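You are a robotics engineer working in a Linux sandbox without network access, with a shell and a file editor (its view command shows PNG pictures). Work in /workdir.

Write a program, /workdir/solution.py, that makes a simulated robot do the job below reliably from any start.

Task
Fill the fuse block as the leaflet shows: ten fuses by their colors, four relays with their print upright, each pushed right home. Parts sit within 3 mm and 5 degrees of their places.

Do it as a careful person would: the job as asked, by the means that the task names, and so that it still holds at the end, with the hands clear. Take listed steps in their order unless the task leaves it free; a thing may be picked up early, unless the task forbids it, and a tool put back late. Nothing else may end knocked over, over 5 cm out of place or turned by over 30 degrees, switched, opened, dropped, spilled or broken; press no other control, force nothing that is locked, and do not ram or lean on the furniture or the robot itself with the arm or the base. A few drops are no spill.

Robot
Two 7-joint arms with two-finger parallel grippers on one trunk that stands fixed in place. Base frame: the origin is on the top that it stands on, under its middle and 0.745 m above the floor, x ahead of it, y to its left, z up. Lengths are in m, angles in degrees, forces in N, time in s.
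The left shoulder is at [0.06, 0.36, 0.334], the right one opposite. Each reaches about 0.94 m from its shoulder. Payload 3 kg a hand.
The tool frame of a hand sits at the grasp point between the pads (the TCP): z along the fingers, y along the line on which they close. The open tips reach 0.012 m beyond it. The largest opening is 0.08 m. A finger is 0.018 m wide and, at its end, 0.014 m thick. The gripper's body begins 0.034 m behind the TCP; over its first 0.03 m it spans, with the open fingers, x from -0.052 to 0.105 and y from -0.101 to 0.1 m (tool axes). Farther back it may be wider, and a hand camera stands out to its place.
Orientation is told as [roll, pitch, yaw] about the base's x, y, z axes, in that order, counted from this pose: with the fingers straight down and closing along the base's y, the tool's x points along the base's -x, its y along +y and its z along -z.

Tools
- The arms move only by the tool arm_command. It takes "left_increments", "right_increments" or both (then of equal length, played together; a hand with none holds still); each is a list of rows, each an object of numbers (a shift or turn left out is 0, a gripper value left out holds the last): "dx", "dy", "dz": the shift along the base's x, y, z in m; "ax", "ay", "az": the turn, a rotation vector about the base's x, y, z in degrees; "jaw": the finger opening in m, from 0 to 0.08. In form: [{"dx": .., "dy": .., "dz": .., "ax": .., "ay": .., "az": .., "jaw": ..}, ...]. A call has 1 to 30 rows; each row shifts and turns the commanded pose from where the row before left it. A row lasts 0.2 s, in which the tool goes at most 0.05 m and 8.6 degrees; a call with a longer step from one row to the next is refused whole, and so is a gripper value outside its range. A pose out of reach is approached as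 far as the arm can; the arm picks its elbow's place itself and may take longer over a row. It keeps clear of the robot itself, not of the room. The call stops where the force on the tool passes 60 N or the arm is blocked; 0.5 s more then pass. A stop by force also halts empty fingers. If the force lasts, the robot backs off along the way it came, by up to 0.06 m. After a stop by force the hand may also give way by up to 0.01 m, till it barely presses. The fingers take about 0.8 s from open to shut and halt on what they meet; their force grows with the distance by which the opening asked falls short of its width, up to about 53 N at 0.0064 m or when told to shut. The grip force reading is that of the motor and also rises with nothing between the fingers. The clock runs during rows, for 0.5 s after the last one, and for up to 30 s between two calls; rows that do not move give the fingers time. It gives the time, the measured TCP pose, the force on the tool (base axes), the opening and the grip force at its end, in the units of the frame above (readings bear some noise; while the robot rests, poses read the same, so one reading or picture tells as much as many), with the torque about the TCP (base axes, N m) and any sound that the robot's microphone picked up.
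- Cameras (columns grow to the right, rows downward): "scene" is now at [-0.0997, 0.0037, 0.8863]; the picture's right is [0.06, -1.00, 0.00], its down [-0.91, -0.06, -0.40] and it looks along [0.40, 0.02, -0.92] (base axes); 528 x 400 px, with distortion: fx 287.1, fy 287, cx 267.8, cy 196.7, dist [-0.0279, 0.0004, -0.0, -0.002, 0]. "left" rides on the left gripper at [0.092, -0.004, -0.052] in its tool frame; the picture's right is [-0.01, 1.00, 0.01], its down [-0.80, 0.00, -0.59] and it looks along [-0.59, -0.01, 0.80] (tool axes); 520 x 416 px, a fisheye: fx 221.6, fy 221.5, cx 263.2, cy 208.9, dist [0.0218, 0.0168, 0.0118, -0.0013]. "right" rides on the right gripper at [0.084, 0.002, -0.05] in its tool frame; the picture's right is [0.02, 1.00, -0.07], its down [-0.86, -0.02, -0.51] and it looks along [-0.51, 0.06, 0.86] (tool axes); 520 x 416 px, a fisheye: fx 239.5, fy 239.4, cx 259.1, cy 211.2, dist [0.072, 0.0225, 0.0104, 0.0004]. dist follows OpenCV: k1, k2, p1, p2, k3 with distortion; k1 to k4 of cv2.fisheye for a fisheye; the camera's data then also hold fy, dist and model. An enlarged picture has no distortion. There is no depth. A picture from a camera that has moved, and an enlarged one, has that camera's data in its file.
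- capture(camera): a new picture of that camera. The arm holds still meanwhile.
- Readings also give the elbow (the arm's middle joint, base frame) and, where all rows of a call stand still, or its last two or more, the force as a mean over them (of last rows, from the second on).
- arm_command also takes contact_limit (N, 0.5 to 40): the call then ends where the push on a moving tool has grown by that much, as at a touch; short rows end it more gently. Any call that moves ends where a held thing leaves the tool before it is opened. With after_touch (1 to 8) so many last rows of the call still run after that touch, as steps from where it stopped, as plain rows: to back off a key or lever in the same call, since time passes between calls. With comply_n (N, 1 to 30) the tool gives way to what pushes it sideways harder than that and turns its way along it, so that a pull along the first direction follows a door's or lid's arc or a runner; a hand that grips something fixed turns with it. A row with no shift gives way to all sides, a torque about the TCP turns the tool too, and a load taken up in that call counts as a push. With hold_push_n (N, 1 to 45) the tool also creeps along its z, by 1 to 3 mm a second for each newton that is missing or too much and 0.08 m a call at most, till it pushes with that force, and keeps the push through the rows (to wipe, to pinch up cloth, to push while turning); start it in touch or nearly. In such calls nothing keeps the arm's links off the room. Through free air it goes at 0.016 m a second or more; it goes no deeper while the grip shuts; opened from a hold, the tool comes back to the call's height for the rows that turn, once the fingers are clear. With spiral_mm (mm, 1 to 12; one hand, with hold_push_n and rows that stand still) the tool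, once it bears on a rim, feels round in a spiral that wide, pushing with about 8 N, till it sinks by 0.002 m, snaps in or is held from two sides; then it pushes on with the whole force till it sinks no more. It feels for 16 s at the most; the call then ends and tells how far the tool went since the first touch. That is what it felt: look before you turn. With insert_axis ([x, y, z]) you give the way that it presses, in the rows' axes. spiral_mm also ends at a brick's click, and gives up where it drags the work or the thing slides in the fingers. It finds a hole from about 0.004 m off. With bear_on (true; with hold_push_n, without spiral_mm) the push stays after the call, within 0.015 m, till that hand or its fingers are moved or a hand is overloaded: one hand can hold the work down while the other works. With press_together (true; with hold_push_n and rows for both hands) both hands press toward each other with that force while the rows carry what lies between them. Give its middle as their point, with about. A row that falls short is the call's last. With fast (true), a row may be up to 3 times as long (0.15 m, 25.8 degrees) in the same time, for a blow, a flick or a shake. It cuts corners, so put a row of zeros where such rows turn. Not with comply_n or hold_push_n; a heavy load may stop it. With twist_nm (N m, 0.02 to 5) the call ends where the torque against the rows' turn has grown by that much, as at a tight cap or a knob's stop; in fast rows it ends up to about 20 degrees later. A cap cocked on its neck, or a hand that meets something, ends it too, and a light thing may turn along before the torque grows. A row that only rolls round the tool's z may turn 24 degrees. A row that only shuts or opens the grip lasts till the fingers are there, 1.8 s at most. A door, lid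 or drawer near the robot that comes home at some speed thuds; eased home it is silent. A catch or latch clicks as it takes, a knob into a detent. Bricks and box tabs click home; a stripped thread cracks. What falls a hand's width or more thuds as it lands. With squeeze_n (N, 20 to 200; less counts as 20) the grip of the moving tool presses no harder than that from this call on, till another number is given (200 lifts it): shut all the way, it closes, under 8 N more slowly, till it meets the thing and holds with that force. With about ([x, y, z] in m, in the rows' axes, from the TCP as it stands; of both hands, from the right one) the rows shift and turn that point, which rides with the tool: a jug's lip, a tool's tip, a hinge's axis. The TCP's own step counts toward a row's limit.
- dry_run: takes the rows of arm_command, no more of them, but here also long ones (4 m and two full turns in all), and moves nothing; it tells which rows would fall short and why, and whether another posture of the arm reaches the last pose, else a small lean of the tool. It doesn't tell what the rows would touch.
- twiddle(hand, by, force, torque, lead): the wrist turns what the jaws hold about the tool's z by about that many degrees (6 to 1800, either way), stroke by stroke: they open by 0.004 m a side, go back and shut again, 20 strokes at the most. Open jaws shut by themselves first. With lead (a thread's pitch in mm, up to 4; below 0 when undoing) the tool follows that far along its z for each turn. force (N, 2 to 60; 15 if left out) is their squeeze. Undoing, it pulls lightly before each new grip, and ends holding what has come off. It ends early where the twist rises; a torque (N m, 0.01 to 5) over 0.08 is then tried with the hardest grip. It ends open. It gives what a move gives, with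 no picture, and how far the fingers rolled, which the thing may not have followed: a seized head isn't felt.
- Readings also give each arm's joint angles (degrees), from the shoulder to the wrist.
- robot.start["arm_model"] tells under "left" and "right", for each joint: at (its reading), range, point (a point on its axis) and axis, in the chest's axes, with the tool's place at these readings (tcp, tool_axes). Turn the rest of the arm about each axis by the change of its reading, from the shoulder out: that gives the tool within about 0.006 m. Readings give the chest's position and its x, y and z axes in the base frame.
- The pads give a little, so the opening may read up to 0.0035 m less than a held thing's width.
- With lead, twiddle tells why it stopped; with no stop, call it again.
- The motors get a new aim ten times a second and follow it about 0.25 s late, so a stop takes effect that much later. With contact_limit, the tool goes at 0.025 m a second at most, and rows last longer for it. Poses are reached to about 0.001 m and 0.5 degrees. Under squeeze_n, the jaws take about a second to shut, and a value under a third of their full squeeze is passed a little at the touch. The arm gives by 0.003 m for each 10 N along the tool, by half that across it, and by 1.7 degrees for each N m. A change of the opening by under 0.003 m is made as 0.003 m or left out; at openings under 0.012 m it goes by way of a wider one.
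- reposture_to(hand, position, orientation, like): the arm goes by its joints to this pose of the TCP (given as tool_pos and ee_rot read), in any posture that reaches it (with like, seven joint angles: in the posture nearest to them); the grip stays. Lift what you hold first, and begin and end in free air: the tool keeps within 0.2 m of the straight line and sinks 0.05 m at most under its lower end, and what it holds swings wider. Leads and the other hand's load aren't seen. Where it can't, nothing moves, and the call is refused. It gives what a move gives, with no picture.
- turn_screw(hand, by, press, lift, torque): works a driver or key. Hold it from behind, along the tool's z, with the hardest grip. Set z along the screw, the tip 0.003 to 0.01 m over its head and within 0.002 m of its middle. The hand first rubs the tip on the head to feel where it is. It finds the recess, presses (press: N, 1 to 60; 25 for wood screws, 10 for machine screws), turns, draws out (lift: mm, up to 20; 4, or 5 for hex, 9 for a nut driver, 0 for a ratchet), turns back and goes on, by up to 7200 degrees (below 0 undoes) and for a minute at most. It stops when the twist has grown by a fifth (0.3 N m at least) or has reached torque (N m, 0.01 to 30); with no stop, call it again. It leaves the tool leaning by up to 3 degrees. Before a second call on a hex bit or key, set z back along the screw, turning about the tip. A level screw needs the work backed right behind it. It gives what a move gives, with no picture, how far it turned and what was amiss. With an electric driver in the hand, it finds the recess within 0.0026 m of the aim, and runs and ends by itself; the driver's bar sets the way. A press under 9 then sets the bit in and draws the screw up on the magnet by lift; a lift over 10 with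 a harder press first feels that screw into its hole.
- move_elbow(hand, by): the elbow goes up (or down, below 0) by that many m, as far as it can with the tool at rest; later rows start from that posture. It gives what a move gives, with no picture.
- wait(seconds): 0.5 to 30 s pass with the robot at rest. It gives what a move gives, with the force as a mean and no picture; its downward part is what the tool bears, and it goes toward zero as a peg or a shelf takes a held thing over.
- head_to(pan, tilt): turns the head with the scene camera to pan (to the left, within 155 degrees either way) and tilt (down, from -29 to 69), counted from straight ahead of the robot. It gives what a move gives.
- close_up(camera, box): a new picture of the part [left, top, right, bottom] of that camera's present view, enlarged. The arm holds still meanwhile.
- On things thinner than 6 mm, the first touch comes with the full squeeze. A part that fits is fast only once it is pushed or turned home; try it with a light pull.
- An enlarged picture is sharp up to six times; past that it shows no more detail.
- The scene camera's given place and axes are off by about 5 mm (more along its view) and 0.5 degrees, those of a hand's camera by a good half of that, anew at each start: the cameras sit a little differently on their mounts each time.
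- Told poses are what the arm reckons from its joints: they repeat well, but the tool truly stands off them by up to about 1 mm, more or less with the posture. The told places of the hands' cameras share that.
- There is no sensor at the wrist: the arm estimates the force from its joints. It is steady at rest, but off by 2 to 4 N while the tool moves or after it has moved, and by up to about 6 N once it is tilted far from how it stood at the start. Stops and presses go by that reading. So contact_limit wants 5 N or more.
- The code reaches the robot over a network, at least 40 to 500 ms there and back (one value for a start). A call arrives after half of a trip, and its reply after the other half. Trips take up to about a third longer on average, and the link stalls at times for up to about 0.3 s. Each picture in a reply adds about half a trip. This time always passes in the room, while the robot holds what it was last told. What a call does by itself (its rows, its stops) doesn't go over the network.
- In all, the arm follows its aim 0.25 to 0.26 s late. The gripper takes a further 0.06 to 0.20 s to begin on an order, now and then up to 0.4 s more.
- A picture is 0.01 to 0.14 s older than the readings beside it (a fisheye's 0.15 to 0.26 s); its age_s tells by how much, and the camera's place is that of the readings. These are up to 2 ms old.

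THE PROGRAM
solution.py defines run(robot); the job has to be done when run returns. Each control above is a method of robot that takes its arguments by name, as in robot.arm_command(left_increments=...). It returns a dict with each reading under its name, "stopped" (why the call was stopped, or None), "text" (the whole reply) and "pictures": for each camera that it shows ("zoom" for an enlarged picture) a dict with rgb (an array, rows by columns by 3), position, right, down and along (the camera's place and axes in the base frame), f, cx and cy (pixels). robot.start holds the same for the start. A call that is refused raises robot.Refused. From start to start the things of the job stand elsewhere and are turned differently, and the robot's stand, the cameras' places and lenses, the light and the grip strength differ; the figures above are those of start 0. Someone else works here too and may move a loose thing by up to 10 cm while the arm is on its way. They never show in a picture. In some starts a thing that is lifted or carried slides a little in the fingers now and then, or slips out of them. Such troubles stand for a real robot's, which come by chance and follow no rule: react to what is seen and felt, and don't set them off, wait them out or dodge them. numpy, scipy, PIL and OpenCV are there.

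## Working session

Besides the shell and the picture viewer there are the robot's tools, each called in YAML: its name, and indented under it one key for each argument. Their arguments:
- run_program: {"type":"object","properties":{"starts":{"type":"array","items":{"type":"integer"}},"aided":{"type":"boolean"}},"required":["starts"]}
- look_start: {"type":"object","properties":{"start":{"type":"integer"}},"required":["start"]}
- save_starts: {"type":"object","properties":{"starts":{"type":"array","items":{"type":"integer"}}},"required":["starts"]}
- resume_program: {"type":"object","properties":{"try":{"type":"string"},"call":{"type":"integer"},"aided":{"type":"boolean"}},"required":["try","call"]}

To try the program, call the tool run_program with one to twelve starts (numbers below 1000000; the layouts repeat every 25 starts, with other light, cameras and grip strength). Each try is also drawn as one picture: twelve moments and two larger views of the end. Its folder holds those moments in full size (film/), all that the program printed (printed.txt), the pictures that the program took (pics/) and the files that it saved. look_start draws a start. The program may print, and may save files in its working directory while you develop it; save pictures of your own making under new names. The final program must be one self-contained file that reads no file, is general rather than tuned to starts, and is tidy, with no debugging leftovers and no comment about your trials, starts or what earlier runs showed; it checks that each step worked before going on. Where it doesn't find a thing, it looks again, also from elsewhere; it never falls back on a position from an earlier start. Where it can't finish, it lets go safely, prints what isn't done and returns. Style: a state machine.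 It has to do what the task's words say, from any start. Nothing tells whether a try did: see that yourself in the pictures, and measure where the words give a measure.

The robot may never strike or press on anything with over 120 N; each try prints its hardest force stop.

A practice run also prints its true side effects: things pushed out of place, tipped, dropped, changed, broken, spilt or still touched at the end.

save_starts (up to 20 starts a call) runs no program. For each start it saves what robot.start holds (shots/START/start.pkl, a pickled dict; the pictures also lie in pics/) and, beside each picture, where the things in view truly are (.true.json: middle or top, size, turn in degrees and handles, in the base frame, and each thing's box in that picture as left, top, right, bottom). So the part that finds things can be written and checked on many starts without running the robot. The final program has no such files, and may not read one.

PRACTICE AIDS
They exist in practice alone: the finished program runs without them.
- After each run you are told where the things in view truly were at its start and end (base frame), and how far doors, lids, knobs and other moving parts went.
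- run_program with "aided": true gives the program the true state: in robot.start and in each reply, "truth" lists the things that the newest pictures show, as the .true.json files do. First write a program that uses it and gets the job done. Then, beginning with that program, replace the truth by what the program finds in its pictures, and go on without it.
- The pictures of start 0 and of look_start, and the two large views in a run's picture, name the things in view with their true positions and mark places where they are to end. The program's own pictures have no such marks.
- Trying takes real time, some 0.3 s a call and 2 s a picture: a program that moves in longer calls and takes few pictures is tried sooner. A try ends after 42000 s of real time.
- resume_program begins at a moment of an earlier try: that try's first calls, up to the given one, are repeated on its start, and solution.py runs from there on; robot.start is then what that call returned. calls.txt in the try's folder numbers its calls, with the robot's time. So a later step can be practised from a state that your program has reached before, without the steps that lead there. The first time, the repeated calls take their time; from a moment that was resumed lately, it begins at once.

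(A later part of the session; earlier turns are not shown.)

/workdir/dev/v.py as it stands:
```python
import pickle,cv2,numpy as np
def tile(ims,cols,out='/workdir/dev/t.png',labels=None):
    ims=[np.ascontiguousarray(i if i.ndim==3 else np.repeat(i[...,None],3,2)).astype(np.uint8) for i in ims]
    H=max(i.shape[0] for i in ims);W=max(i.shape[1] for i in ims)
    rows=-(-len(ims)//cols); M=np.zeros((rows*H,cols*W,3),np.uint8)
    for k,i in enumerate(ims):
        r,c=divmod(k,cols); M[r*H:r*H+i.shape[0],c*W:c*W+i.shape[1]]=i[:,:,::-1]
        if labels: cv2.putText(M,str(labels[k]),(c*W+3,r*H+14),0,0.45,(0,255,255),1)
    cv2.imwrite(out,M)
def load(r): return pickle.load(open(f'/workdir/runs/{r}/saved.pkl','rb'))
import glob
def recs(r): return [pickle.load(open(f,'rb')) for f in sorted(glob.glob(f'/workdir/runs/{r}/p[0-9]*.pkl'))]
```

```bash
cd /workdir; sed -n 1535,1612p runs/062_start4023/log.txt | cut -c1-230
```

```text
   #1237 1935.5 arm_c l [0.4841, -0.0125, 0.1233] [0.0, 0.0, 0.0] 0.0319 [2.0, 0.1, 0.6] [50, 21, -8, 124, 5, 34, 37]  
   #1238 close_up left [167, 183, 346, 356] wall 1669 cpu 54
  GRIP 0.77 [ 1.1  0.5 -1.9] [0.5 1.1 0. ] *
  GRIP 0.71 [-0.8  0.5 -0.9] [ 0.2 -0.5  0.2] 
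  GRIP 0.60 [-3.5  0.5 -2.5] [ 0.2 14.3  0.5] 
== LAY fuse 6 from the left
   #1239 1938.5 repos l [0.211, 0.0322, 0.1251] [0.5, -0.8, -0.1] 0.0319 [4.2, -0.6, 1.5] [64, -5, 0, 163, -2, 22, 67] dq 1 
   #1240 dry every row is in reach
   #1241 1939.4 arm_c l [0.211, 0.0322, 0.1251] [0.5, -0.8, -0.2] 0.0319 [2.9, -1.1, 1.0] [64, -5, 0, 163, -2, 22, 67]  
   #1242 1941.0 arm_c l [0.2109, 0.0317, 0.0398] [0.4, -0.9, -0.2] 0.0319 [2.2, 1.2, 2.3] [65, 13, -1, 160, -7, 5, 71]  
   #1243 1943.5 arm_c l [0.2114, 0.032, 0.0063] [0.4, -0.7, -0.2] 0.0319 [2.2, 1.9, 8.1] [66, 21, -2, 158, -8, 0, 71]  
   #1244 1945.1 arm_c l [0.2115, 0.0319, 0.0062] [0.5, -0.8, -0.1] 0.0438 [4.2, -0.1, 0.4] [66, 21, -2, 158, -7, 0, 71]  
   #1245 1946.1 arm_c l [0.2113, 0.0322, 0.0056] [0.5, -0.8, -0.1] 0.0438 [3.0, 1.1, 1.9] [66, 21, -2, 158, -7, 0, 71]  stopped in row 2 (left hand): TOUCH; the commanded pose now lies on the row's line, as far along as the tool g
   #1246 1947.5 arm_c l [0.2104, 0.0321, 0.0543] [0.2, -1.3, -0.2] 0.0438 [0.3, 0.2, 0.0] [66, 10, -1, 161, -7, 7, 71]  
   #1247 1949.1 arm_c l [0.2104, 0.032, 0.0545] [0.4, -1.4, -0.1] 0.0321 [3.8, 0.7, -0.5] [66, 10, -2, 161, -7, 7, 71]  
   #1248 1949.9 arm_c l [0.2105, 0.0318, 0.0491] [0.4, -1.4, -0.1] 0.0321 [2.5, 0.3, 1.0] [66, 11, -2, 161, -7, 6, 72]  
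   #1249 1953.2 arm_c l [0.2106, 0.0315, 0.0057] [0.4, -1.4, -0.1] 0.0321 [1.9, -0.7, 3.5] [68, 21, -4, 158, -8, 0, 72]  stopped in row 12 (left hand): TOUCH; the commanded pose now lies on the row's line, as far along as the tool
   #1250 1954.4 arm_c l [0.2106, 0.0315, 0.0056] [0.4, -1.4, -0.1] 0.0442 [3.4, 0.9, 1.0] [68, 21, -4, 158, -8, 0, 72]  
   #1251 1955.7 arm_c l [0.2107, 0.0312, 0.0056] [0.4, -1.3, -0.1] 0.0442 [2.7, 0.7, -0.6] [68, 21, -4, 158, -8, 0, 72]  stopped in row 3 (left hand): TOUCH; the commanded pose now lies on the row's line, as far along as the tool 
   #1252 1957.0 arm_c l [0.2108, 0.0332, 0.0545] [0.4, -1.4, -0.2] 0.0442 [2.9, 0.5, -1.4] [66, 10, -2, 161, -7, 7, 71]  
   #1253 1958.6 arm_c l [0.2107, 0.0332, 0.0542] [0.4, -1.4, 0.4] 0.0323 [2.6, 0.0, -1.1] [66, 10, -2, 161, -7, 7, 72]  
   #1254 1959.4 arm_c l [0.2111, 0.0326, 0.0493] [0.4, -1.4, 0.4] 0.0323 [2.4, -1.4, 0.2] [66, 11, -2, 161, -7, 6, 72]  
   #1255 1962.7 arm_c l [0.2113, 0.0323, 0.0056] [0.4, -1.4, 0.4] 0.0321 [1.5, -0.3, 0.5] [68, 21, -4, 158, -7, 0, 72]  stopped in row 12 (left hand): TOUCH; the commanded pose now lies on the row's line, as far along as the tool 
   #1256 1963.9 arm_c l [0.2112, 0.0325, 0.0055] [0.4, -1.3, 0.4] 0.0442 [2.0, -1.5, 1.0] [68, 21, -4, 158, -7, 0, 72]  
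   #1257 1965.0 arm_c l [0.2112, 0.0322, 0.0054] [0.5, -1.3, 0.4] 0.0442 [1.5, -0.2, 1.9] [68, 21, -3, 158, -7, 0, 72]  stopped in row 2 (left hand): TOUCH; the commanded pose now lies on the row's line, as far along as the tool g
   #1258 1966.5 arm_c l [0.2107, 0.0327, 0.0541] [0.6, -0.9, -0.1] 0.0442 [1.0, -0.6, -0.2] [65, 10, 0, 161, -6, 8, 70]  
   #1259 1968.3 arm_c l [0.2107, 0.0326, 0.0545] [0.5, -0.9, -0.1] 0.0323 [1.4, -0.5, -0.5] [65, 10, 0, 161, -6, 8, 70]  
   #1260 1969.1 arm_c l [0.2108, 0.0324, 0.049] [0.5, -0.9, -0.1] 0.0323 [0.9, -0.2, 0.3] [65, 11, -1, 161, -6, 7, 70]  
   #1261 1972.4 arm_c l [0.211, 0.0321, 0.0052] [0.8, -0.8, -0.1] 0.0323 [0.9, 2.3, 9.4] [67, 21, -2, 158, -7, 0, 71]  stopped in row 12 (left hand): the force on the tool passed its limit at 60 N 
   #1262 1973.6 arm_c l [0.2112, 0.0316, 0.0054] [0.6, -0.9, -0.1] 0.0444 [2.9, -1.1, 2.0] [67, 21, -3, 158, -7, 0, 71]  
   #1263 1974.9 arm_c l [0.211, 0.0311, 0.0054] [0.6, -0.9, -0.1] 0.0444 [1.6, -3.2, 1.1] [67, 21, -2, 158, -7, 0, 71]  stopped in row 3 (left hand): TOUCH; the commanded pose now lies on the row's line, as far along as the tool g
   #1264 1976.3 arm_c l [0.2108, 0.0325, 0.0538] [0.6, -0.9, -0.1] 0.0444 [3.5, 1.5, -1.0] [65, 10, -1, 161, -6, 8, 70]  
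   #1265 1977.9 arm_c l [0.2108, 0.0325, 0.0535] [0.6, -0.9, -0.1] 0.0323 [3.5, 1.4, -1.2] [65, 10, -1, 161, -6, 8, 70]  
   #1266 1978.7 arm_c l [0.2107, 0.0325, 0.0497] [0.6, -0.9, -0.1] 0.0323 [4.5, 0.9, 0.2] [65, 11, -1, 161, -6, 7, 70]  
   #1267 1982.0 arm_c l [0.2112, 0.032, 0.0055] [0.6, -0.9, -0.1] 0.0323 [2.6, 2.4, 3.5] [67, 21, -2, 158, -7, 0, 71]  stopped in row 12 (left hand): TOUCH; the commanded pose now lies on the row's line, as far along as the tool g
   #1268 1983.2 arm_c l [0.2112, 0.032, 0.0054] [0.6, -0.9, -0.1] 0.0442 [2.6, 2.3, 2.8] [67, 21, -2, 158, -7, 0, 71]  
   #1269 1984.5 arm_c l [0.2111, 0.0318, 0.0054] [0.6, -0.9, -0.1] 0.0442 [3.6, 1.3, 0.2] [67, 21, -2, 158, -7, 0, 71]  stopped in row 4 (left hand): TOUCH; the commanded pose now lies on the row's line, as far along as the tool g
   #1270 1986.0 arm_c l [0.2111, 0.0328, 0.0541] [0.3, -1.4, -0.1] 0.0442 [0.4, 0.8, -0.4] [66, 10, -2, 161, -7, 7, 71]  
   #1271 1987.6 arm_c l [0.2112, 0.0327, 0.0539] [0.3, -1.4, -0.1] 0.0323 [0.4, 1.0, -0.4] [66, 10, -2, 161, -7, 7, 71]  
   #1272 1988.5 arm_c l [0.211, 0.0325, 0.0493] [0.3, -1.4, -0.1] 0.0323 [1.4, 0.8, 1.2] [67, 11, -2, 161, -7, 6, 71]  
   #1273 1991.8 arm_c l [0.2113, 0.0322, 0.0056] [0.3, -1.4, -0.1] 0.0323 [2.2, 0.3, -0.1] [68, 21, -4, 158, -7, 0, 72]  stopped in row 12 (left hand): TOUCH; the commanded pose now lies on the row's line, as far along as the tool
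   #1274 1993.0 arm_c l [0.2113, 0.0323, 0.0055] [0.3, -1.4, -0.1] 0.0444 [2.3, 1.4, -1.3] [68, 21, -4, 158, -7, 0, 72]  
   #1275 1994.4 arm_c l [0.2111, 0.0322, 0.0055] [0.4, -1.4, -0.1] 0.0444 [2.4, 0.3, -1.2] [68, 21, -4, 158, -7, 0, 72]  stopped in row 4 (left hand): TOUCH; the commanded pose now lies on the row's line, as far along as the tool 
   #1276 1995.8 arm_c l [0.211, 0.0328, 0.0545] [0.4, -1.0, -0.1] 0.0444 [2.8, 0.0, -1.0] [65, 10, -1, 161, -6, 8, 70]  
   #1277 1997.4 arm_c l [0.211, 0.0328, 0.0542] [0.5, -1.0, -0.1] 0.0326 [2.9, 0.2, -0.8] [65, 10, -1, 161, -6, 8, 70]  
   #1278 1998.2 arm_c l [0.2108, 0.0318, 0.0493] [0.4, -1.0, -0.1] 0.0326 [1.4, 0.4, 1.4] [65, 11, -1, 161, -6, 7, 70]  
   #1279 2001.3 arm_c l [0.211, 0.0315, 0.0058] [0.5, -1.0, 0.0] 0.0326 [2.8, -0.1, 1.8] [67, 21, -3, 158, -7, 0, 71]  stopped in row 12 (left hand): the force on the tool passed its limit at 60 N 
   #1280 2002.5 arm_c l [0.2109, 0.0322, 0.0055] [0.5, -1.0, -0.1] 0.0436 [2.1, 0.2, -0.3] [67, 21, -3, 158, -7, 0, 71]  
   #1281 2003.8 arm_c l [0.2109, 0.0319, 0.0053] [0.5, -1.0, -0.1] 0.0436 [2.1, 0.1, -0.1] [67, 21, -3, 158, -7, 0, 71]  stopped in row 3 (left hand): TOUCH; the commanded pose now lies on the row's line, as far along as the tool 
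   #1282 2005.2 arm_c l [0.2106, 0.0327, 0.0542] [0.5, -1.0, 0.0] 0.0436 [1.8, 0.3, -1.0] [65, 10, -1, 161, -6, 8, 70]  
   #1283 2006.8 arm_c l [0.2106, 0.0327, 0.0539] [0.5, -1.0, 0.0] 0.0323 [1.9, 0.3, -0.9] [65, 10, -1, 161, -6, 8, 70]  
   #1284 2007.5 arm_c l [0.2106, 0.0327, 0.0493] [0.5, -1.0, 0.0] 0.0323 [3.3, -0.1, 0.6] [65, 11, -1, 161, -6, 7, 70]  
   #1285 2010.7 arm_c l [0.2109, 0.0317, 0.0059] [0.5, -1.0, 0.0] 0.0323 [1.5, 0.1, 0.5] [67, 21, -3, 158, -6, 0, 71]  stopped in row 12 (left hand): the force on the tool passed its limit at 60 N 
   #1286 2011.9 arm_c l [0.2108, 0.0319, 0.0053] [0.5, -0.9, 0.0] 0.0444 [3.1, 0.0, 0.8] [67, 21, -3, 158, -6, 0, 71]  
   #1287 2013.3 arm_c l [0.2108, 0.0318, 0.0054] [0.6, -0.9, 0.0] 0.0444 [4.8, 0.5, -1.1] [67, 21, -3, 158, -6, 0, 71]  stopped in row 4 (left hand): TOUCH; the commanded pose now lies on the row's line, as far along as the tool g
   #1288 2014.7 arm_c l [0.2107, 0.0328, 0.0539] [0.5, -1.0, 0.0] 0.0444 [2.9, 1.4, -1.4] [65, 10, -1, 161, -5, 8, 70]  
   #1289 2016.3 arm_c l [0.2107, 0.0328, 0.0536] [0.5, -0.9, 0.0] 0.0323 [3.0, 1.6, -1.4] [65, 10, -1, 161, -5, 8, 70]  
   #1290 2017.3 arm_c l [0.2108, 0.0325, 0.0496] [0.5, -0.9, 0.0] 0.0323 [3.7, 0.8, 0.8] [66, 11, -1, 161, -6, 7, 70]  
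   #1291 2020.4 arm_c l [0.2109, 0.0321, 0.0054] [0.5, -0.9, 0.0] 0.0323 [4.1, -0.5, 2.3] [67, 21, -2, 158, -6, 0, 71]  stopped in row 12 (left hand): the force on the tool passed its limit at 60 N 
PRINT LAY: the fuse clings to the fingers
TROUBLE LAY the fuse clings to the fingers
== RECOVER fuse 6 from the left
   #1292 2021.8 arm_c l [0.2109, 0.0324, 0.0053] [0.5, -0.9, 0.0] 0.0405 [3.6, 0.5, 1.8] [67, 21, -3, 158, -6, 0, 71]  
   #1293 2024.1 arm_c l [0.2103, 0.0327, 0.1249] [0.5, -0.9, 0.0] 0.0405 [2.9, -1.1, -1.8] [65, -5, 0, 163, -2, 22, 67]  
== SURVEY fuse 6 from the left
   #1294 2026.4 repos l [0.4369, 0.2981, 0.2396] [1.2, -0.5, 0.0] 0.0405 [2.7, 0.7, -1.2] [13, -21, -3, 156, -3, 44, 12] dq 0 
   #1295 2028.6 repos l [0.2999, 0.6202, 0.3604] [-0.1, -0.2, -0.2] 0.0405 [2.9, -0.6, 2.4] [-38, -36, -8, 148, -5, 67, -42] dq 1 
   #1296 2030.4 repos r [0.4188, -0.4984, 0.369] [-14.7, 23.6, -12.8] 0.0453 [-3.3, -2.1, -0.6] [-19, -15, 6, 128, -13, 90, -1] dq 0 
   #1297 close_up right [163, 0, 352, 177] wall 1774 cpu 56
   #1298 close_up right [167, 107, 357, 299] wall 1774 cpu 56
   #1299 2032.0 repos r [0.331, -0.4581, 0.3692] [0.3, 21.7, -5.0] 0.0453 [-2.7, -1.1, -0.5] [-18, -34, 1, 143, -3, 92, -11] dq 1 
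   #1300 close_up right [151, 9, 355, 209] wall 1776 cpu 56
   #1301 close_up right [158, 136, 349, 318] wall 1777 cpu 56
   #1302 2034.0 repos r [0.4648, -0.3278, 0.3579] [-0.7, 33.0, -5.2] 0.0453 [-3.3, -1.7, 2.1] [2, -4, 0, 117, 3, 99, 7] dq 0 
   #1303 close_up right [159, 8, 347, 177] wall 1780 cpu 56
   #1304 close_up right [152, 108, 353, 309] wall 1781 cpu 56
   #1305 2035.9 repos r [0.331, -0.1977, 0.3686] [0.4, 21.9, -4.6] 0.0453 [-2.0, 0.6, 1.5] [22, -30, 1, 141, 11, 88, 26] dq 1 
   #1306 close_up right [151, 9, 355, 210] wall 1783 cpu 56
```

```bash
cd /workdir; sed -n 1612,2030p runs/062_start4023/log.txt | grep -v "^   #" | cut -c1-200 | head -120; echo ......; sed -n 2028,2050p runs/062_start4023/log.txt | cut -c1-230
```

```text
CAND fuse [ 0.365 -0.005  0.015] 0.58
CAND fuse [0.37  0.068 0.018] 0.58
== SURVEY fuse 6 from the left
CAND fuse [ 0.364 -0.005  0.019] 0.62
CAND fuse [0.369 0.068 0.019] 0.60
CAND fuse [0.487 0.449 0.035] 0.46
CAND fuse [ 0.331 -0.478  0.012] 0.34
CAND fuse [0.524 0.462 0.013] 0.34
STUDY fuse [0.4946 0.4484 0.0176] [ 0.2  -0.29 -0.94] score 0.41 hue -171 sat 0.01 False 3
STUDY fuse [0.5152 0.4653 0.0125] [0.71 0.54 0.45] score 0.15 hue 26 sat 0.35 False 3
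STUDY fuse [ 0.3319 -0.4807  0.0036] [-0.94  0.35  0.  ] score 0.46 hue -33 sat 0.01 False 3
== SURVEY fuse 6 from the left
CAND fuse [0.37  0.068 0.019] 0.63
CAND fuse [ 0.365 -0.004  0.019] 0.61
CAND relay [ 0.367 -0.113  0.062] 0.49
CAND relay [ 0.366 -0.164  0.064] 0.47
CAND relay [ 0.367 -0.415  0.06 ] 0.42
CAND fuse [ 0.305 -0.256  0.04 ] 0.51
CAND relay [ 0.363 -0.229  0.064] 0.38
CAND fuse [ 0.307 -0.233  0.045] 0.38
CAND fuse [ 0.591 -0.553  0.043] 0.36
CAND fuse [ 0.525  0.418 -0.001] 0.34
CAND fuse [-0.032 -0.446  0.004] 0.33
STUDY relay [ 0.365  -0.1134  0.0476] [0. 0. 1.] score 0.36 hue -149 sat 0.02 True 3
STUDY relay [ 0.362  -0.1667  0.042 ] [0. 0. 1.] score 0.74 hue -137 sat 0.48 True 3
STUDY fuse [ 0.302  -0.2559  0.0428] [0.   0.21 0.98] score 0.46 hue 25 sat 0.54 False 3
STUDY fuse [0.4955 0.4451 0.0112] [ 0.  0. -1.] score 0.37 hue -151 sat 0.02 False 3
STUDY fuse [ 0.5265  0.4182 -0.0046] [-0.3  -0.96  0.  ] score 0.55 hue 1 sat 0.75 False 3
== CHOOSE fuse 6 from the left
PLAN fuse 6 from the left  wipe left 21.6 [ 0.526  0.418 -0.005] [-0.   -0.05  0.  ]
== DRAG fuse 6 from the left
CONFIRM 0.42 0.38 [ 0.1 -0.4  0. ]
STUDY fuse [ 0.5268  0.3699 -0.0066] [-0.3  -0.95  0.  ] score 0.67 hue 1 sat 0.75 False 3
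== CHOOSE fuse 6 from the left
PLAN fuse 6 from the left  wipe left 21.6 [ 0.527  0.37  -0.007] [-0.048 -0.013  0.   ]
== DRAG fuse 6 from the left
CONFIRM 0.63 0.50 [-0.4  0.7  0. ]
STUDY fuse [ 0.4818  0.3572 -0.0052] [-0.31 -0.95  0.  ] score 0.65 hue 1 sat 0.63 False 3
== CHOOSE fuse 6 from the left
PLAN fuse 6 from the left  wipe left 22.9 [ 0.482  0.357 -0.005] [-0.007  0.05   0.   ]
== DRAG fuse 6 from the left
CONFIRM 0.69 0.60 [ 0.1 -0.6  0. ]
STUDY fuse [ 0.475   0.4049 -0.0052] [-0.31 -0.95  0.  ] score 0.66 hue 1 sat 0.64 False 3
== CHOOSE fuse 6 from the left
PLAN fuse 6 from the left  wipe left 26.1 [ 0.475  0.405 -0.005] [-0.003 -0.025  0.   ]
== DRAG fuse 6 from the left
CONFIRM 0.67 0.42 [ 0.1 -1.1  0. ]
STUDY fuse [ 0.4723  0.3799 -0.0055] [-0.31 -0.95  0.  ] score 0.65 hue 1 sat 0.62 False 3
== CHOOSE fuse 6 from the left
PLAN fuse 6 from the left  wipe left 25.8 [ 0.472  0.38  -0.006] [-0.013 -0.048  0.   ]
== DRAG fuse 6 from the left
CONFIRM 0.72 0.54 [-0.8 -0.3  0. ]
STUDY fuse [ 0.4585  0.3349 -0.0053] [-0.3  -0.95  0.  ] score 0.66 hue 1 sat 0.56 False 3
== CHOOSE fuse 6 from the left
PLAN fuse 6 from the left  wipe left 24.7 [ 0.458  0.335 -0.005] [-0.006  0.024  0.   ]
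== DRAG fuse 6 from the left
CONFIRM 0.61 0.60 [-0.3 -0.1  0. ]
STUDY fuse [ 0.452   0.3583 -0.006 ] [-0.31 -0.95  0.  ] score 0.65 hue 1 sat 0.60 False 3
== CHOOSE fuse 6 from the left
PLAN fuse 6 from the left  wipe left 28.1 [ 0.452  0.358 -0.006] [-0.01  -0.023  0.   ]
== DRAG fuse 6 from the left
CONFIRM 0.68 0.43 [-0.4  0.8  0. ]
STUDY fuse [ 0.4423  0.3363 -0.0055] [-0.31 -0.95  0.  ] score 0.66 hue 1 sat 0.56 False 3
== CHOOSE fuse 6 from the left
PLAN fuse 6 from the left  wipe left 29.4 [ 0.442  0.336 -0.005] [0.022 0.012 0.   ]
== DRAG fuse 6 from the left
CONFIRM 0.73 0.55 [-0.4  0.5  0. ]
STUDY fuse [ 0.4629  0.3487 -0.0067] [-0.3  -0.95  0.  ] score 0.67 hue 1 sat 0.59 False 3
== CHOOSE fuse 6 from the left
PLAN fuse 6 from the left  wipe left 28.7 [ 0.463  0.349 -0.007] [-0.01   0.023  0.   ]
== DRAG fuse 6 from the left
CONFIRM 0.63 0.46 [-0.1  0.9  0. ]
STUDY fuse [ 0.4537  0.3723 -0.0061] [-0.3  -0.95  0.  ] score 0.66 hue 1 sat 0.61 False 3
== CHOOSE fuse 6 from the left
PLAN fuse 6 from the left  wipe left 32.5 [ 0.454  0.372 -0.006] [ 0.003 -0.025  0.   ]
== DRAG fuse 6 from the left
CONFIRM 0.63 0.58 [-0.3  0.3  0. ]
STUDY fuse [ 0.4577  0.3477 -0.0054] [-0.3  -0.95  0.  ] score 0.66 hue 1 sat 0.60 False 3
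== CHOOSE fuse 6 from the left
PLAN fuse 6 from the left  wipe left 29.2 [ 0.458  0.348 -0.005] [-0.006 -0.024  0.   ]
== DRAG fuse 6 from the left
CONFIRM 0.66 0.61 [ 0.1 -0.5  0. ]
STUDY fuse [ 0.4522  0.3235 -0.0049] [-0.3  -0.95  0.  ] score 0.65 hue 1 sat 0.57 False 3
== CHOOSE fuse 6 from the left
PLAN fuse 6 from the left  wipe left 29.4 [ 0.452  0.323 -0.005] [-0.006  0.024  0.   ]
== DRAG fuse 6 from the left
CONFIRM 0.73 0.62 [-0.1  0.5  0. ]
STUDY fuse [ 0.4467  0.3476 -0.0059] [-0.31 -0.95  0.  ] score 0.57 hue 0 sat 0.59 False 3
== CHOOSE fuse 6 from the left
PLAN fuse 6 from the left  wipe left 34.9 [ 0.447  0.348 -0.006] [0.02  0.015 0.   ]
== DRAG fuse 6 from the left
CONFIRM 0.67 0.44 [-0.6  0.4  0. ]
STUDY fuse [ 0.4655  0.3622 -0.0047] [-0.29 -0.96  0.  ] score 0.64 hue 1 sat 0.61 False 3
== CHOOSE fuse 6 from the left
......
   #1630 close_up left [193, 141, 335, 283] wall 2466 cpu 278
STUDY fuse [ 0.4655  0.3622 -0.0047] [-0.29 -0.96  0.  ] score 0.64 hue 1 sat 0.61 False 3
== CHOOSE fuse 6 from the left
PLAN fuse 6 from the left  wipe left 31.3 [ 0.465  0.362 -0.005] [0.006 0.024 0.   ]
== DRAG fuse 6 from the left
   #1631 2667.7 repos l [0.4831, 0.3186, 0.1247] [-0.1, 0.4, 22.5] 0.0801 [3.0, 0.0, 1.2] [4, 3, 1, 151, 0, 25, 27] dq 0 
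   #1632 dry every row is in reach
   #1633 2668.6 arm_c l [0.4829, 0.3185, 0.1245] [0.0, 0.4, 22.4] 0.0801 [2.9, 0.0, 1.1] [4, 3, 1, 151, 0, 25, 27]  
   #1634 close_up left [235, 101, 378, 244] wall 2485 cpu 289
CONFIRM 0.66 0.51 [-0.6 -0.6  0. ]
   #1635 2670.1 arm_c l [0.482, 0.3169, 0.0505] [0.1, 0.5, 22.0] 0.0801 [1.9, -0.1, 0.5] [4, 16, 0, 150, 0, 13, 27]  
   #1636 2673.2 arm_c l [0.4822, 0.3173, 0.0116] [0.2, 0.5, 22.0] 0.0801 [2.7, 2.1, 2.6] [5, 24, 0, 148, 0, 8, 28]  stopped in row 12 (left hand): TOUCH; the commanded pose now lies on the row's line, as far along as the tool got
   #1637 2675.9 arm_c l [0.4897, 0.3408, 0.0112] [0.6, 0.2, 22.1] 0.0801 [2.0, 1.0, 2.9] [3, 24, 0, 147, -1, 8, 26]  stopped in row 9 (left hand): the force on the tool passed its limit at 177 N 
   #1638 2678.1 arm_c l [0.489, 0.3407, 0.1244] [0.5, 0.3, 22.1] 0.0801 [2.1, -0.6, -0.9] [2, 3, 0, 150, 0, 25, 25]  
   #1639 2680.1 repos l [0.5085, 0.3841, 0.1226] [0.7, 37.9, 3.0] 0.0801 [2.5, -1.4, -0.5] [-2, 23, 0, 117, 0, 76, 0] dq 0 
   #1640 close_up left [192, 141, 334, 283] wall 2494 cpu 289
   #1641 2681.8 repos l [0.4895, 0.4612, 0.1619] [-28.7, 28.6, -14.5] 0.0801 [3.1, 0.1, 0.4] [-16, 18, -1, 119, 11, 80, -30] dq 2 
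   #1642 close_up left [205, 154, 321, 270] wall 2495 cpu 289
   #1643 2684.3 repos l [0.4547, 0.3356, 0.1173] [19.4, 9.4, 15.7] 0.0801 [3.0, 0.9, 1.7] [6, 6, 1, 145, -19, 46, 38] dq 1 
   #1644 close_up left [192, 141, 334, 283] wall 2497 cpu 289
STUDY fuse [ 0.4688  0.3857 -0.0064] [-0.28 -0.96  0.  ] score 0.59 hue 1 sat 0.62 False 3
== CHOOSE fuse 6 from the left
PLAN fuse 6 from the left  wipe left 35.3 [ 0.469  0.386 -0.006] [-0.006 -0.024  0.   ]
```

```bash
cd /workdir; ls runs/062_start4023 runs/062_start4023/film; ls runs/062_start4023/pics | wc -l; cat dev/pc.py; cat dev/pv.py; cat dev/devlog.py
```

```text
runs/062_start4023:
calls.txt
film
film.png
log.txt
p0007.pkl
p0010.pkl
p0012.pkl
p0013.pkl
p0015.pkl
p0017.pkl
p0019.pkl
p0021.pkl
p0023.pkl
p0027.pkl
p0029.pkl
p0031.pkl
p0034.pkl
p0036.pkl
p0040.pkl
p0041.pkl
p0043.pkl
p0044.pkl
p0046.pkl
p0047.pkl
p0049.pkl
p0050.pkl
p0052.pkl
p0053.pkl
p0055.pkl
p0056.pkl
p0060.pkl
p0061.pkl
p0063.pkl
p0064.pkl
p0066.pkl
p0067.pkl
p0069.pkl
p0070.pkl
p0072.pkl
p0074.pkl
p0076.pkl
p0078.pkl
p0080.pkl
p0082.pkl
p0084.pkl
p0086.pkl
p0088.pkl
p0090.pkl
p0092.pkl
p0094.pkl
p0096.pkl
p0098.pkl
p0100.pkl
p0105.pkl
p0108.pkl
p0110.pkl
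p0112.pkl
p0114.pkl
p0116.pkl
p0118.pkl
p0120.pkl
p0122.pkl
p0124.pkl
p0126.pkl
p0128.pkl
p0130.pkl
p0132.pkl
p0135.pkl
p0137.pkl
p0139.pkl
p0141.pkl
p0143.pkl
p0145.pkl
p0147.pkl
p0149.pkl
p0151.pkl
p0153.pkl
p0155.pkl
p0157.pkl
p0159.pkl
p0164.pkl
p0169.pkl
p0184.pkl
p0186.pkl
p0188.pkl
p0193.pkl
p0198.pkl
p0214.pkl
p0216.pkl
p0218.pkl
p0225.pkl
p0230.pkl
p0235.pkl
p0236.pkl
p0248.pkl
p0297.pkl
p0302.pkl
p0309.pkl
p0310.pkl
p0323.pkl
p0355.pkl
p0361.pkl
p0367.pkl
p0368.pkl
p0380.pkl
p0417.pkl
p0423.pkl
p0431.pkl
p0468.pkl
p0474.pkl
p0479.pkl
p0480.pkl
p0492.pkl
p0601.pkl
p0606.pkl
p0612.pkl
p0613.pkl
p0626.pkl
p0690.pkl
p0696.pkl
p0711.pkl
p0713.pkl
p0715.pkl
p0722.pkl
p0727.pkl
p0732.pkl
p0733.pkl
p0745.pkl
p0750.pkl
p0818.pkl
p0824.pkl
p0829.pkl
p0830.pkl
p0841.pkl
p0940.pkl
p0945.pkl
p0950.pkl
p1012.pkl
p1017.pkl
p1029.pkl
p1031.pkl
p1033.pkl
p1037.pkl
p1042.pkl
p1047.pkl
p1129.pkl
p1134.pkl
p1138.pkl
p1139.pkl
p1151.pkl
p1233.pkl
p1238.pkl
p1297.pkl
p1298.pkl
p1300.pkl
p1301.pkl
p1303.pkl
p1304.pkl
p1306.pkl
p1307.pkl
p1309.pkl
p1310.pkl
p1314.pkl
p1315.pkl
p1317.pkl
p1318.pkl
p1320.pkl
p1321.pkl
p1323.pkl
p1324.pkl
p1327.pkl
p1328.pkl
p1330.pkl
p1331.pkl
p1333.pkl
p1334.pkl
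p1336.pkl
p1337.pkl
p1341.pkl
p1342.pkl
p1344.pkl
p1345.pkl
p1347.pkl
p1348.pkl
p1350.pkl
p1351.pkl
p1353.pkl
p1354.pkl
p1356.pkl
p1358.pkl
p1360.pkl
p1362.pkl
p1364.pkl
p1366.pkl
p1369.pkl
p1371.pkl
p1373.pkl
p1375.pkl
p1376.pkl
p1378.pkl
p1379.pkl
p1381.pkl
p1382.pkl
p1384.pkl
p1385.pkl
p1387.pkl
p1388.pkl
p1392.pkl
p1393.pkl
p1395.pkl
p1396.pkl
p1398.pkl
p1399.pkl
p1401.pkl
p1402.pkl
p1405.pkl
p1407.pkl
p1409.pkl
p1411.pkl
p1413.pkl
p1415.pkl
p1417.pkl
p1419.pkl
p1421.pkl
p1424.pkl
p1426.pkl
p1428.pkl
p1430.pkl
p1432.pkl
p1434.pkl
p1438.pkl
p1445.pkl
p1447.pkl
p1450.pkl
p1454.pkl
p1461.pkl
p1463.pkl
p1465.pkl
p1470.pkl
p1477.pkl
p1479.pkl
p1481.pkl
p1486.pkl
p1492.pkl
p1494.pkl
p1496.pkl
p1502.pkl
p1509.pkl
p1511.pkl
p1513.pkl
p1517.pkl
p1523.pkl
p1525.pkl
p1527.pkl
p1532.pkl
p1538.pkl
p1540.pkl
p1543.pkl
p1548.pkl
p1554.pkl
p1556.pkl
p1558.pkl
p1562.pkl
p1568.pkl
p1570.pkl
p1572.pkl
p1577.pkl
p1583.pkl
p1585.pkl
p1587.pkl
p1591.pkl
p1597.pkl
p1599.pkl
p1601.pkl
p1605.pkl
p1611.pkl
p1613.pkl
p1615.pkl
p1620.pkl
p1626.pkl
p1628.pkl
p1630.pkl
p1634.pkl
p1640.pkl
p1642.pkl
p1644.pkl
p1648.pkl
p1654.pkl
p1656.pkl
p1658.pkl
p1662.pkl
p1667.pkl
p1672.pkl
p1730.pkl
p1735.pkl
p1740.pkl
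p1799.pkl
p1801.pkl
p1803.pkl
p1805.pkl
p1807.pkl
p1809.pkl
pics
printed.txt
s0159.pkl
s0188.pkl
s0218.pkl
s0291.pkl
s0350.pkl
s0410.pkl
s0461.pkl
s0597.pkl
s0683.pkl
s0715.pkl
s0814.pkl
s0936.pkl
s1007.pkl
s1033.pkl
s1122.pkl
s1229.pkl
s1434.pkl
s1450.pkl
s1465.pkl
s1481.pkl
s1496.pkl
s1513.pkl
s1527.pkl
s1543.pkl
s1558.pkl
s1572.pkl
s1587.pkl
s1601.pkl
s1615.pkl
s1630.pkl
s1644.pkl
s1658.pkl
s1726.pkl
s1796.pkl
solution.py
start.pkl

runs/062_start4023/film:
00_0s.png
01_80s.png
02_146s.png
03_289s.png
04_444s.png
05_781s.png
06_964s.png
07_1318s.png
08_1623s.png
09_2229s.png
10_2610s.png
11_2940s.png
602
"""tile pictures by their numbers in calls.txt: pc.py run n n n  (each n -> first close_up at or after n)"""
import sys,glob,os
from PIL import Image, ImageDraw
run=sys.argv[1]
cs=[int(l.split()[0]) for l in open(f'/workdir/runs/{run}/calls.txt') if l.split()[3]=='close_up']
fs=sorted(glob.glob(f'/workdir/runs/{run}/pics/*_zoom.png'),key=lambda f:int(os.path.basename(f).split('_')[0]))
if len(cs)!=len(fs): print('count differs',len(cs),len(fs))
ims=[]; S=330 if len(sys.argv)<15 else 220
for n in sys.argv[2:]:
    k=next(i for i,c in enumerate(cs) if c>=int(n)); im=Image.open(fs[k]).convert('RGB').resize((S,S),Image.LANCZOS); ImageDraw.Draw(im).text((4,4),str(cs[k]),fill=(255,0,255)); ims.append(im)
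c=min(1320//S,len(ims)); t=Image.new("RGB",(S*c,S*((len(ims)+c-1)//c)))
for k,i in enumerate(ims): t.paste(i,(S*(k%c),S*(k//c)))
t.save('/workdir/dev/t.png')
"""pv.py run n n n ...: tile the logged pictures at or after these call numbers"""
from v import *
import sys
r=sys.argv[1]; fs=sorted(glob.glob(f'/workdir/runs/{r}/p[0-9]*.pkl')); ims=[]; lab=[]
for n in sys.argv[2:]:
    f=next(f for f in fs if int(f[-8:-4])>=int(n)); im=pickle.load(open(f,'rb'))['pic']['rgb']; ims.append(cv2.resize(im,None,fx=400/im.shape[1],fy=400/im.shape[1],interpolation=cv2.INTER_AREA)); lab.append(f[-8:-4])
tile(ims,min(len(ims),3),labels=lab)


# ---- DEV ONLY
import pickle, time
def log(*a):
    with open('log.txt', 'a') as f: _print(*a, file=f)
def _extra(o): return ' | '.join(l.replace('; the commanded pose is now the measured one','').replace('the force on the tool changed by as much as was asked','TOUCH').replace('(the readings are from after the stop)','').replace('tool went since the first touch','went') for l in o['text'].split('\n') if not l.startswith(('left_','right_','left joints','right joints','chest','head','time','stops so far')))
_call = Rig.call
_n = [0]; _t0 = time.time()
def _logged(self, name, **k):
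    t0 = time.time()
    try: o = _call(self, name, **k)
    except Trouble as e:
        log('   REFUSED', name, e, {a: np.round(b, 3).tolist() for a, b in k.items() if a in ('position', 'orientation', 'like', 'box')}); raise
    _n[0] += 1
    h = k.get('hand') or k.get('camera') or ('left' if 'left_increments' in k else 'right')
    if name in ('capture', 'close_up'):
        pic = list(o['pictures'].values())[0]
        pickle.dump(dict(pic=pic, hand=h, now={a: b for a, b in self.now.items() if a not in ('pictures', 'truth', 'arm_model')}, truth=o.get('truth'),
                         err={a: (m.error.p, m.error.R) for a, m in self.mount.items()}), open('p%04d.pkl' % _n[0], 'wb'))
        log('   #%d' % _n[0], name, h, k.get('box', ''), 'wall %d cpu %d' % (time.time() - _t0, time.process_time()))
    elif name == 'dry_run': log('   #%d dry' % _n[0], o['text'])
    else:
        log('   #%d %.1f' % (_n[0], o['time_s']), name[:5], h[0], o[h+'_tool_pos'], o[h+'_ee_rot'], o[h+'_opening'], o[h+'_ft_force'], [int(x) for x in o[h+'_joint angles']],
            'dq %.0f' % abs(np.array(k['like'])-o[h+'_joint angles']).max() if 'like' in k else '', _extra(o))
    return o
Rig.call = _logged
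_print = print
def print(*a):
    log('PRINT', *a)
    if str(a[0]).startswith(('Done', 'Not done')): _print(*a)
MOST_SECONDS = 4200
def _plain(o):
    if isinstance(o, (list, tuple)): return [_plain(x) for x in o]
    if isinstance(o, Shape): return ('Shape', o.name)
    if isinstance(o, (Pose, Box, Block, Sheet, Seat, Part, Scene)): return (type(o).__name__, {k: _plain(v) for k, v in vars(o).items() if k != 'shapes'})
    return o
_choose = Job.choose
def _saving(self):
    pickle.dump(dict(scene=_plain(self.scene), now={a: b for a, b in self.rig.now.items() if a not in ('pictures', 'truth')}, white={h: m.white for h, m in self.rig.mount.items()},
                     obstacles=_plain(self.rig.obstacles)), open('s%04d.pkl' % _n[0], 'wb'))
    if not getattr(self, '_saved', 0):
        self._saved = 1; pickle.dump(dict(self.rig.robot.start), open('start.pkl', 'wb'))
    return _choose(self)
Job.choose = _saving
```

View /workdir/runs/062_start4023/film.png

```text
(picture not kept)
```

```bash
cd /workdir/dev; cat tdrag.py | head -30; python pv.py 062_start4023 1238 1634 1640 1642 1644 1446; cat src/g_scene.py
```

```text
from tconf import *
import lib
lib.log=lambda *a:None
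class FR:
    def __init__(s,r): s.start=pickle.load(open(f'/workdir/runs/{r}/start.pkl','rb'))
def world(r,n):
    rig=Rig(FR(r)); f=[f for f in sorted(glob.glob(f'/workdir/runs/{r}/s[0-9]*.pkl')) if int(f[-8:-4])<=n][-1]; s=pickle.load(open(f,'rb'))
    rig.now=s['now']; rig.obstacles=unplain(s['obstacles']); sc=scene_at(r,n); rig.bulky=sc.bulky
    return rig,sc,Planner(rig,sc)
if __name__=='__main__':
    rig,sc,pl=world('034_start211',300); case=int(sys.argv[1])
    part=min(sc.parts,key=lambda p:np.linalg.norm(p.pose.p[:2]-[0.175,-0.298])); print(part.pose.p)
    if case&1: sc.parts.append(Part(sc.shapes['relay'],Pose([0.236,-0.391,0.028],sc.racks[0].pose.R),0.37,np.array([1.,1])))
    if case&2: sc.clutter.append(Box(Pose([0.19,-0.47,sc.block.table]),np.array([0.04,0.02,0.03])))
    for i in range(10):
        t=time.time(); seat=sc.seat_for(part); q,plan=pl.fetch(part,seat); pl.failed.append(plan)
        print(case,q is part,plan.job,plan.hand,'%.1f'%plan.cost,plan.goal and plan.goal.p.round(3),int(time.time()-t),flush=True)
        if plan.grip or not plan: break
        q.pose=q.pose.shifted(plan.shift*0.85)


# ---------------------------------------------------------------- colours, and what the leaflet says

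@dataclass(eq=False)
class Seat:
    kind: str
    number: int
    colour: np.ndarray
    step: int = 0
    filled: bool = False
    snapped: bool = False
    home: bool = False
    tries: int = 0
    layings: int = 0
    presses: int = 0

    def __str__(self):
        return f"{self.kind} {self.number + 1} from the left"


def chroma(rgb):
    """Colours as points in a plane: grey at the origin, the hue as the direction."""
    r, g, b = np.moveaxis(np.asarray(rgb, float), -1, 0)
    return np.stack([r - (g + b) / 2, 0.866 * (g - b)], -1) / (np.max(rgb, -1, keepdims=True) + 15)


def colour_gap(a, b):
    a, b = (v / max(np.linalg.norm(v), 0.25) for v in (a, b))
    return float(((a - b) ** 2).sum())


def on_white(image):
    """A picture of paper, scaled so that the paper is white."""
    return image * 240 / np.percentile(image.reshape(-1, 3), 80, axis=0)


def blobs(mask, least):
    """The pixels (row, column) of each patch of a mask, largest patch first."""
    labels, _ = ndimage.label(mask)
    patches = [np.argwhere(labels[part] == index + 1) + [part[0].start, part[1].start]
               for index, part in enumerate(ndimage.find_objects(labels))]
    return sorted((patch for patch in patches if len(patch) >= least), key=len, reverse=True)


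def read_plan(picture, sheet):
    """The seats with their colours, from the leaflet's view from above."""
    image = blur(on_white(picture.sample(sheet.part(*PLAN_PANEL, step=0.3 * MM))), 1)
    dark = image.max(-1) < np.percentile(image.max(-1), 12) + 38
    shapes = blobs(ndimage.binary_fill_holes(dark) & ~dark, 120)[:14]
    shapes = [s for row in (shapes[:4], shapes[4:]) for s in sorted(row, key=lambda s: s[:, 1].mean())]
    places = np.vstack(list(SEATS.values()))
    if len(shapes) == len(places):
        model, middles = places + UP, np.array([s.mean(0) for s in shapes])
        if abs(model @ np.linalg.lstsq(model, middles, rcond=None)[0] - middles).max() < 6:
            names = [(kind, number) for kind in SEATS for number in range(len(SEATS[kind]))]
            return [Seat(*name, np.median(chroma(image[tuple(shape.T)]), 0)) for name, shape in zip(names, shapes)]
    raise Trouble("the leaflet's plan can't be read")


def read_steps(picture, sheet, seats):
    """Give each seat the step whose panel has its part as the icon at the top right. Returns the seats in order."""
    image = blur(on_white(picture.sample(sheet.part(0, 0, 1.05, 1, step=0.7 * MM))), 0.7)
    colours = chroma(image)
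    patches = blobs((np.linalg.norm(colours, axis=-1) > 0.2) & (image.min(-1) < 130), 25)
    icons = {}
    for step in range(1, 7):
        corner = np.array([0.12 + 0.295 * (step // 3), 0.27 + 0.31 * (step % 3)]) * image.shape[:2]
        patch = next((p for p in patches if len(p) < 700 and np.linalg.norm((p.mean(0) - corner) / [22, 60]) < 1), None)
        if patch is None:
            raise Trouble("the leaflet's steps can't be read")
        narrow, long = np.linalg.eigvalsh(np.cov(patch.T))
        icons[step] = ("relay" if narrow > 0.5 * long else "fuse", np.median(colours[tuple(patch.T)], 0))
    for seat in seats:
        seat.step = min(icons, key=lambda step: 9 * (icons[step][0] != seat.kind) + colour_gap(icons[step][1], seat.colour))
    if len({seat.step for seat in seats}) < len(icons):
        raise Trouble("the leaflet's steps don't match its plan")
    return sorted(seats, key=lambda seat: seat.step)


# ---------------------------------------------------------------- the table

RACKS = np.array([[64, 58, 9], [48, 52, 9]]) * MM


def find_racks(pictures, low, high, block, known):
    """The two slabs in which fuses and relays may stand. A known one counts as moved only if it clearly shows elsewhere."""
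    racks = []
    for half in RACKS * block.scale:
        room, choices = half + MM * np.array([1, 1, 0]), [(0.38, None)]
        before = [rack for rack in known if np.allclose(rack.half, room)]
        for score, x, y, yaw in find_tops(pictures, low, high, block.table + 2 * half[2], half[:2]):
            pose = Pose([x, y, block.table + half[2]], turn(UP, yaw))
            choices.append((score + 0.08 * any(rack.pose.gap(pose)[0] < 0.012 for rack in before), Box(pose, room)))
        racks.append(max(choices + [(0.45, rack) for rack in before], key=lambda choice: choice[0])[1])
    return [rack for rack in racks if rack]


class TableMap:
    """The table from above: where it is bare wood, and where something stands that isn't known."""
    STEP = 2.5 * MM

    def __init__(self, pictures, low, high, table, known):
        self.table = table
        self.points = plane(Pose([0, 0, table + 0.01]), *(np.arange(a, b, self.STEP) for a, b in zip(low, high)))
        layers = np.full((len(pictures), *self.points.shape), np.inf, np.float32)
        for layer, picture in zip(layers, pictures):
            seen = picture.shows(self.points)
            layer[seen] = np.log(picture.sample(self.points)[seen] / picture.mount.white + 10)
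        views = np.isfinite(layers).sum(0, keepdims=True)
        image = np.nan_to_num(np.take_along_axis(np.sort(layers, 0), views // 2, 0)[0], posinf=0)
        wood = free = ~self.taken(known) & (views[0, ..., 0] > 0)
        for _ in range(5):
            off = image - np.median(image[wood], 0)
            spread = np.cov(off[wood].T) + 0.1 ** 2 + 0.015 ** 2 * np.eye(3)
            strange = np.sqrt((off @ np.linalg.inv(spread) * off).sum(-1))
            wood = free & (strange < np.percentile(strange[free], 60))
        self.bare = ndimage.binary_opening(strange < 4.5, iterations=2)
        outline = cv2.convexHull(blobs(self.bare, 1)[0][:, ::-1].astype(np.int32))
        top = cv2.fillConvexPoly(np.zeros(self.bare.shape, np.uint8), outline, 1)
        self.inside = ndimage.distance_transform_edt(np.pad(top, 1))[1:-1, 1:-1] * self.STEP

    def taken(self, known):
        covered = np.any([box.hides(self.points - 0.01 * UP, 50 * UP) for box in known], 0)
        return ndimage.binary_dilation(covered, iterations=6)

    def foreign(self, known):
        return ndimage.binary_opening((self.inside > 0.01) & ~self.bare & ~self.taken(known))

    def box(self, patch, margin, height):
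        places = self.points[tuple(patch.T)][:, :2]
        return Box(Pose([*(places.min(0) + places.max(0)) / 2, self.table]), np.r_[np.ptp(places, axis=0) / 2 + margin, height])

    def bulky(self, known):
        """Boxes round the things that are so wide that they may well be tall."""
        solid = ndimage.binary_fill_holes(ndimage.binary_closing(self.foreign(known), iterations=2))
        cores = (ndimage.distance_transform_edt(solid) * self.STEP > 0.045) & (self.inside > 0.07)
        return [self.box(core, 0.05, 0.15) for core in blobs(cores, 1)]

    def clutter(self, known):
        boxes = []
        for patch in blobs(self.foreign(known), 6):
            height = min(1.2 * self.STEP * min(cv2.minAreaRect(patch.astype(np.int32))[1]), 0.058)
            boxes += [self.box(strip, 4 * MM, height) for strip in np.array_split(patch, 1 + np.ptp(patch[:, 0]) // 8)]
        return boxes

    def spots(self):
        """Points well inside the table's top."""
        return self.points[::4, ::4][self.inside[::4, ::4] > 0.07]
```

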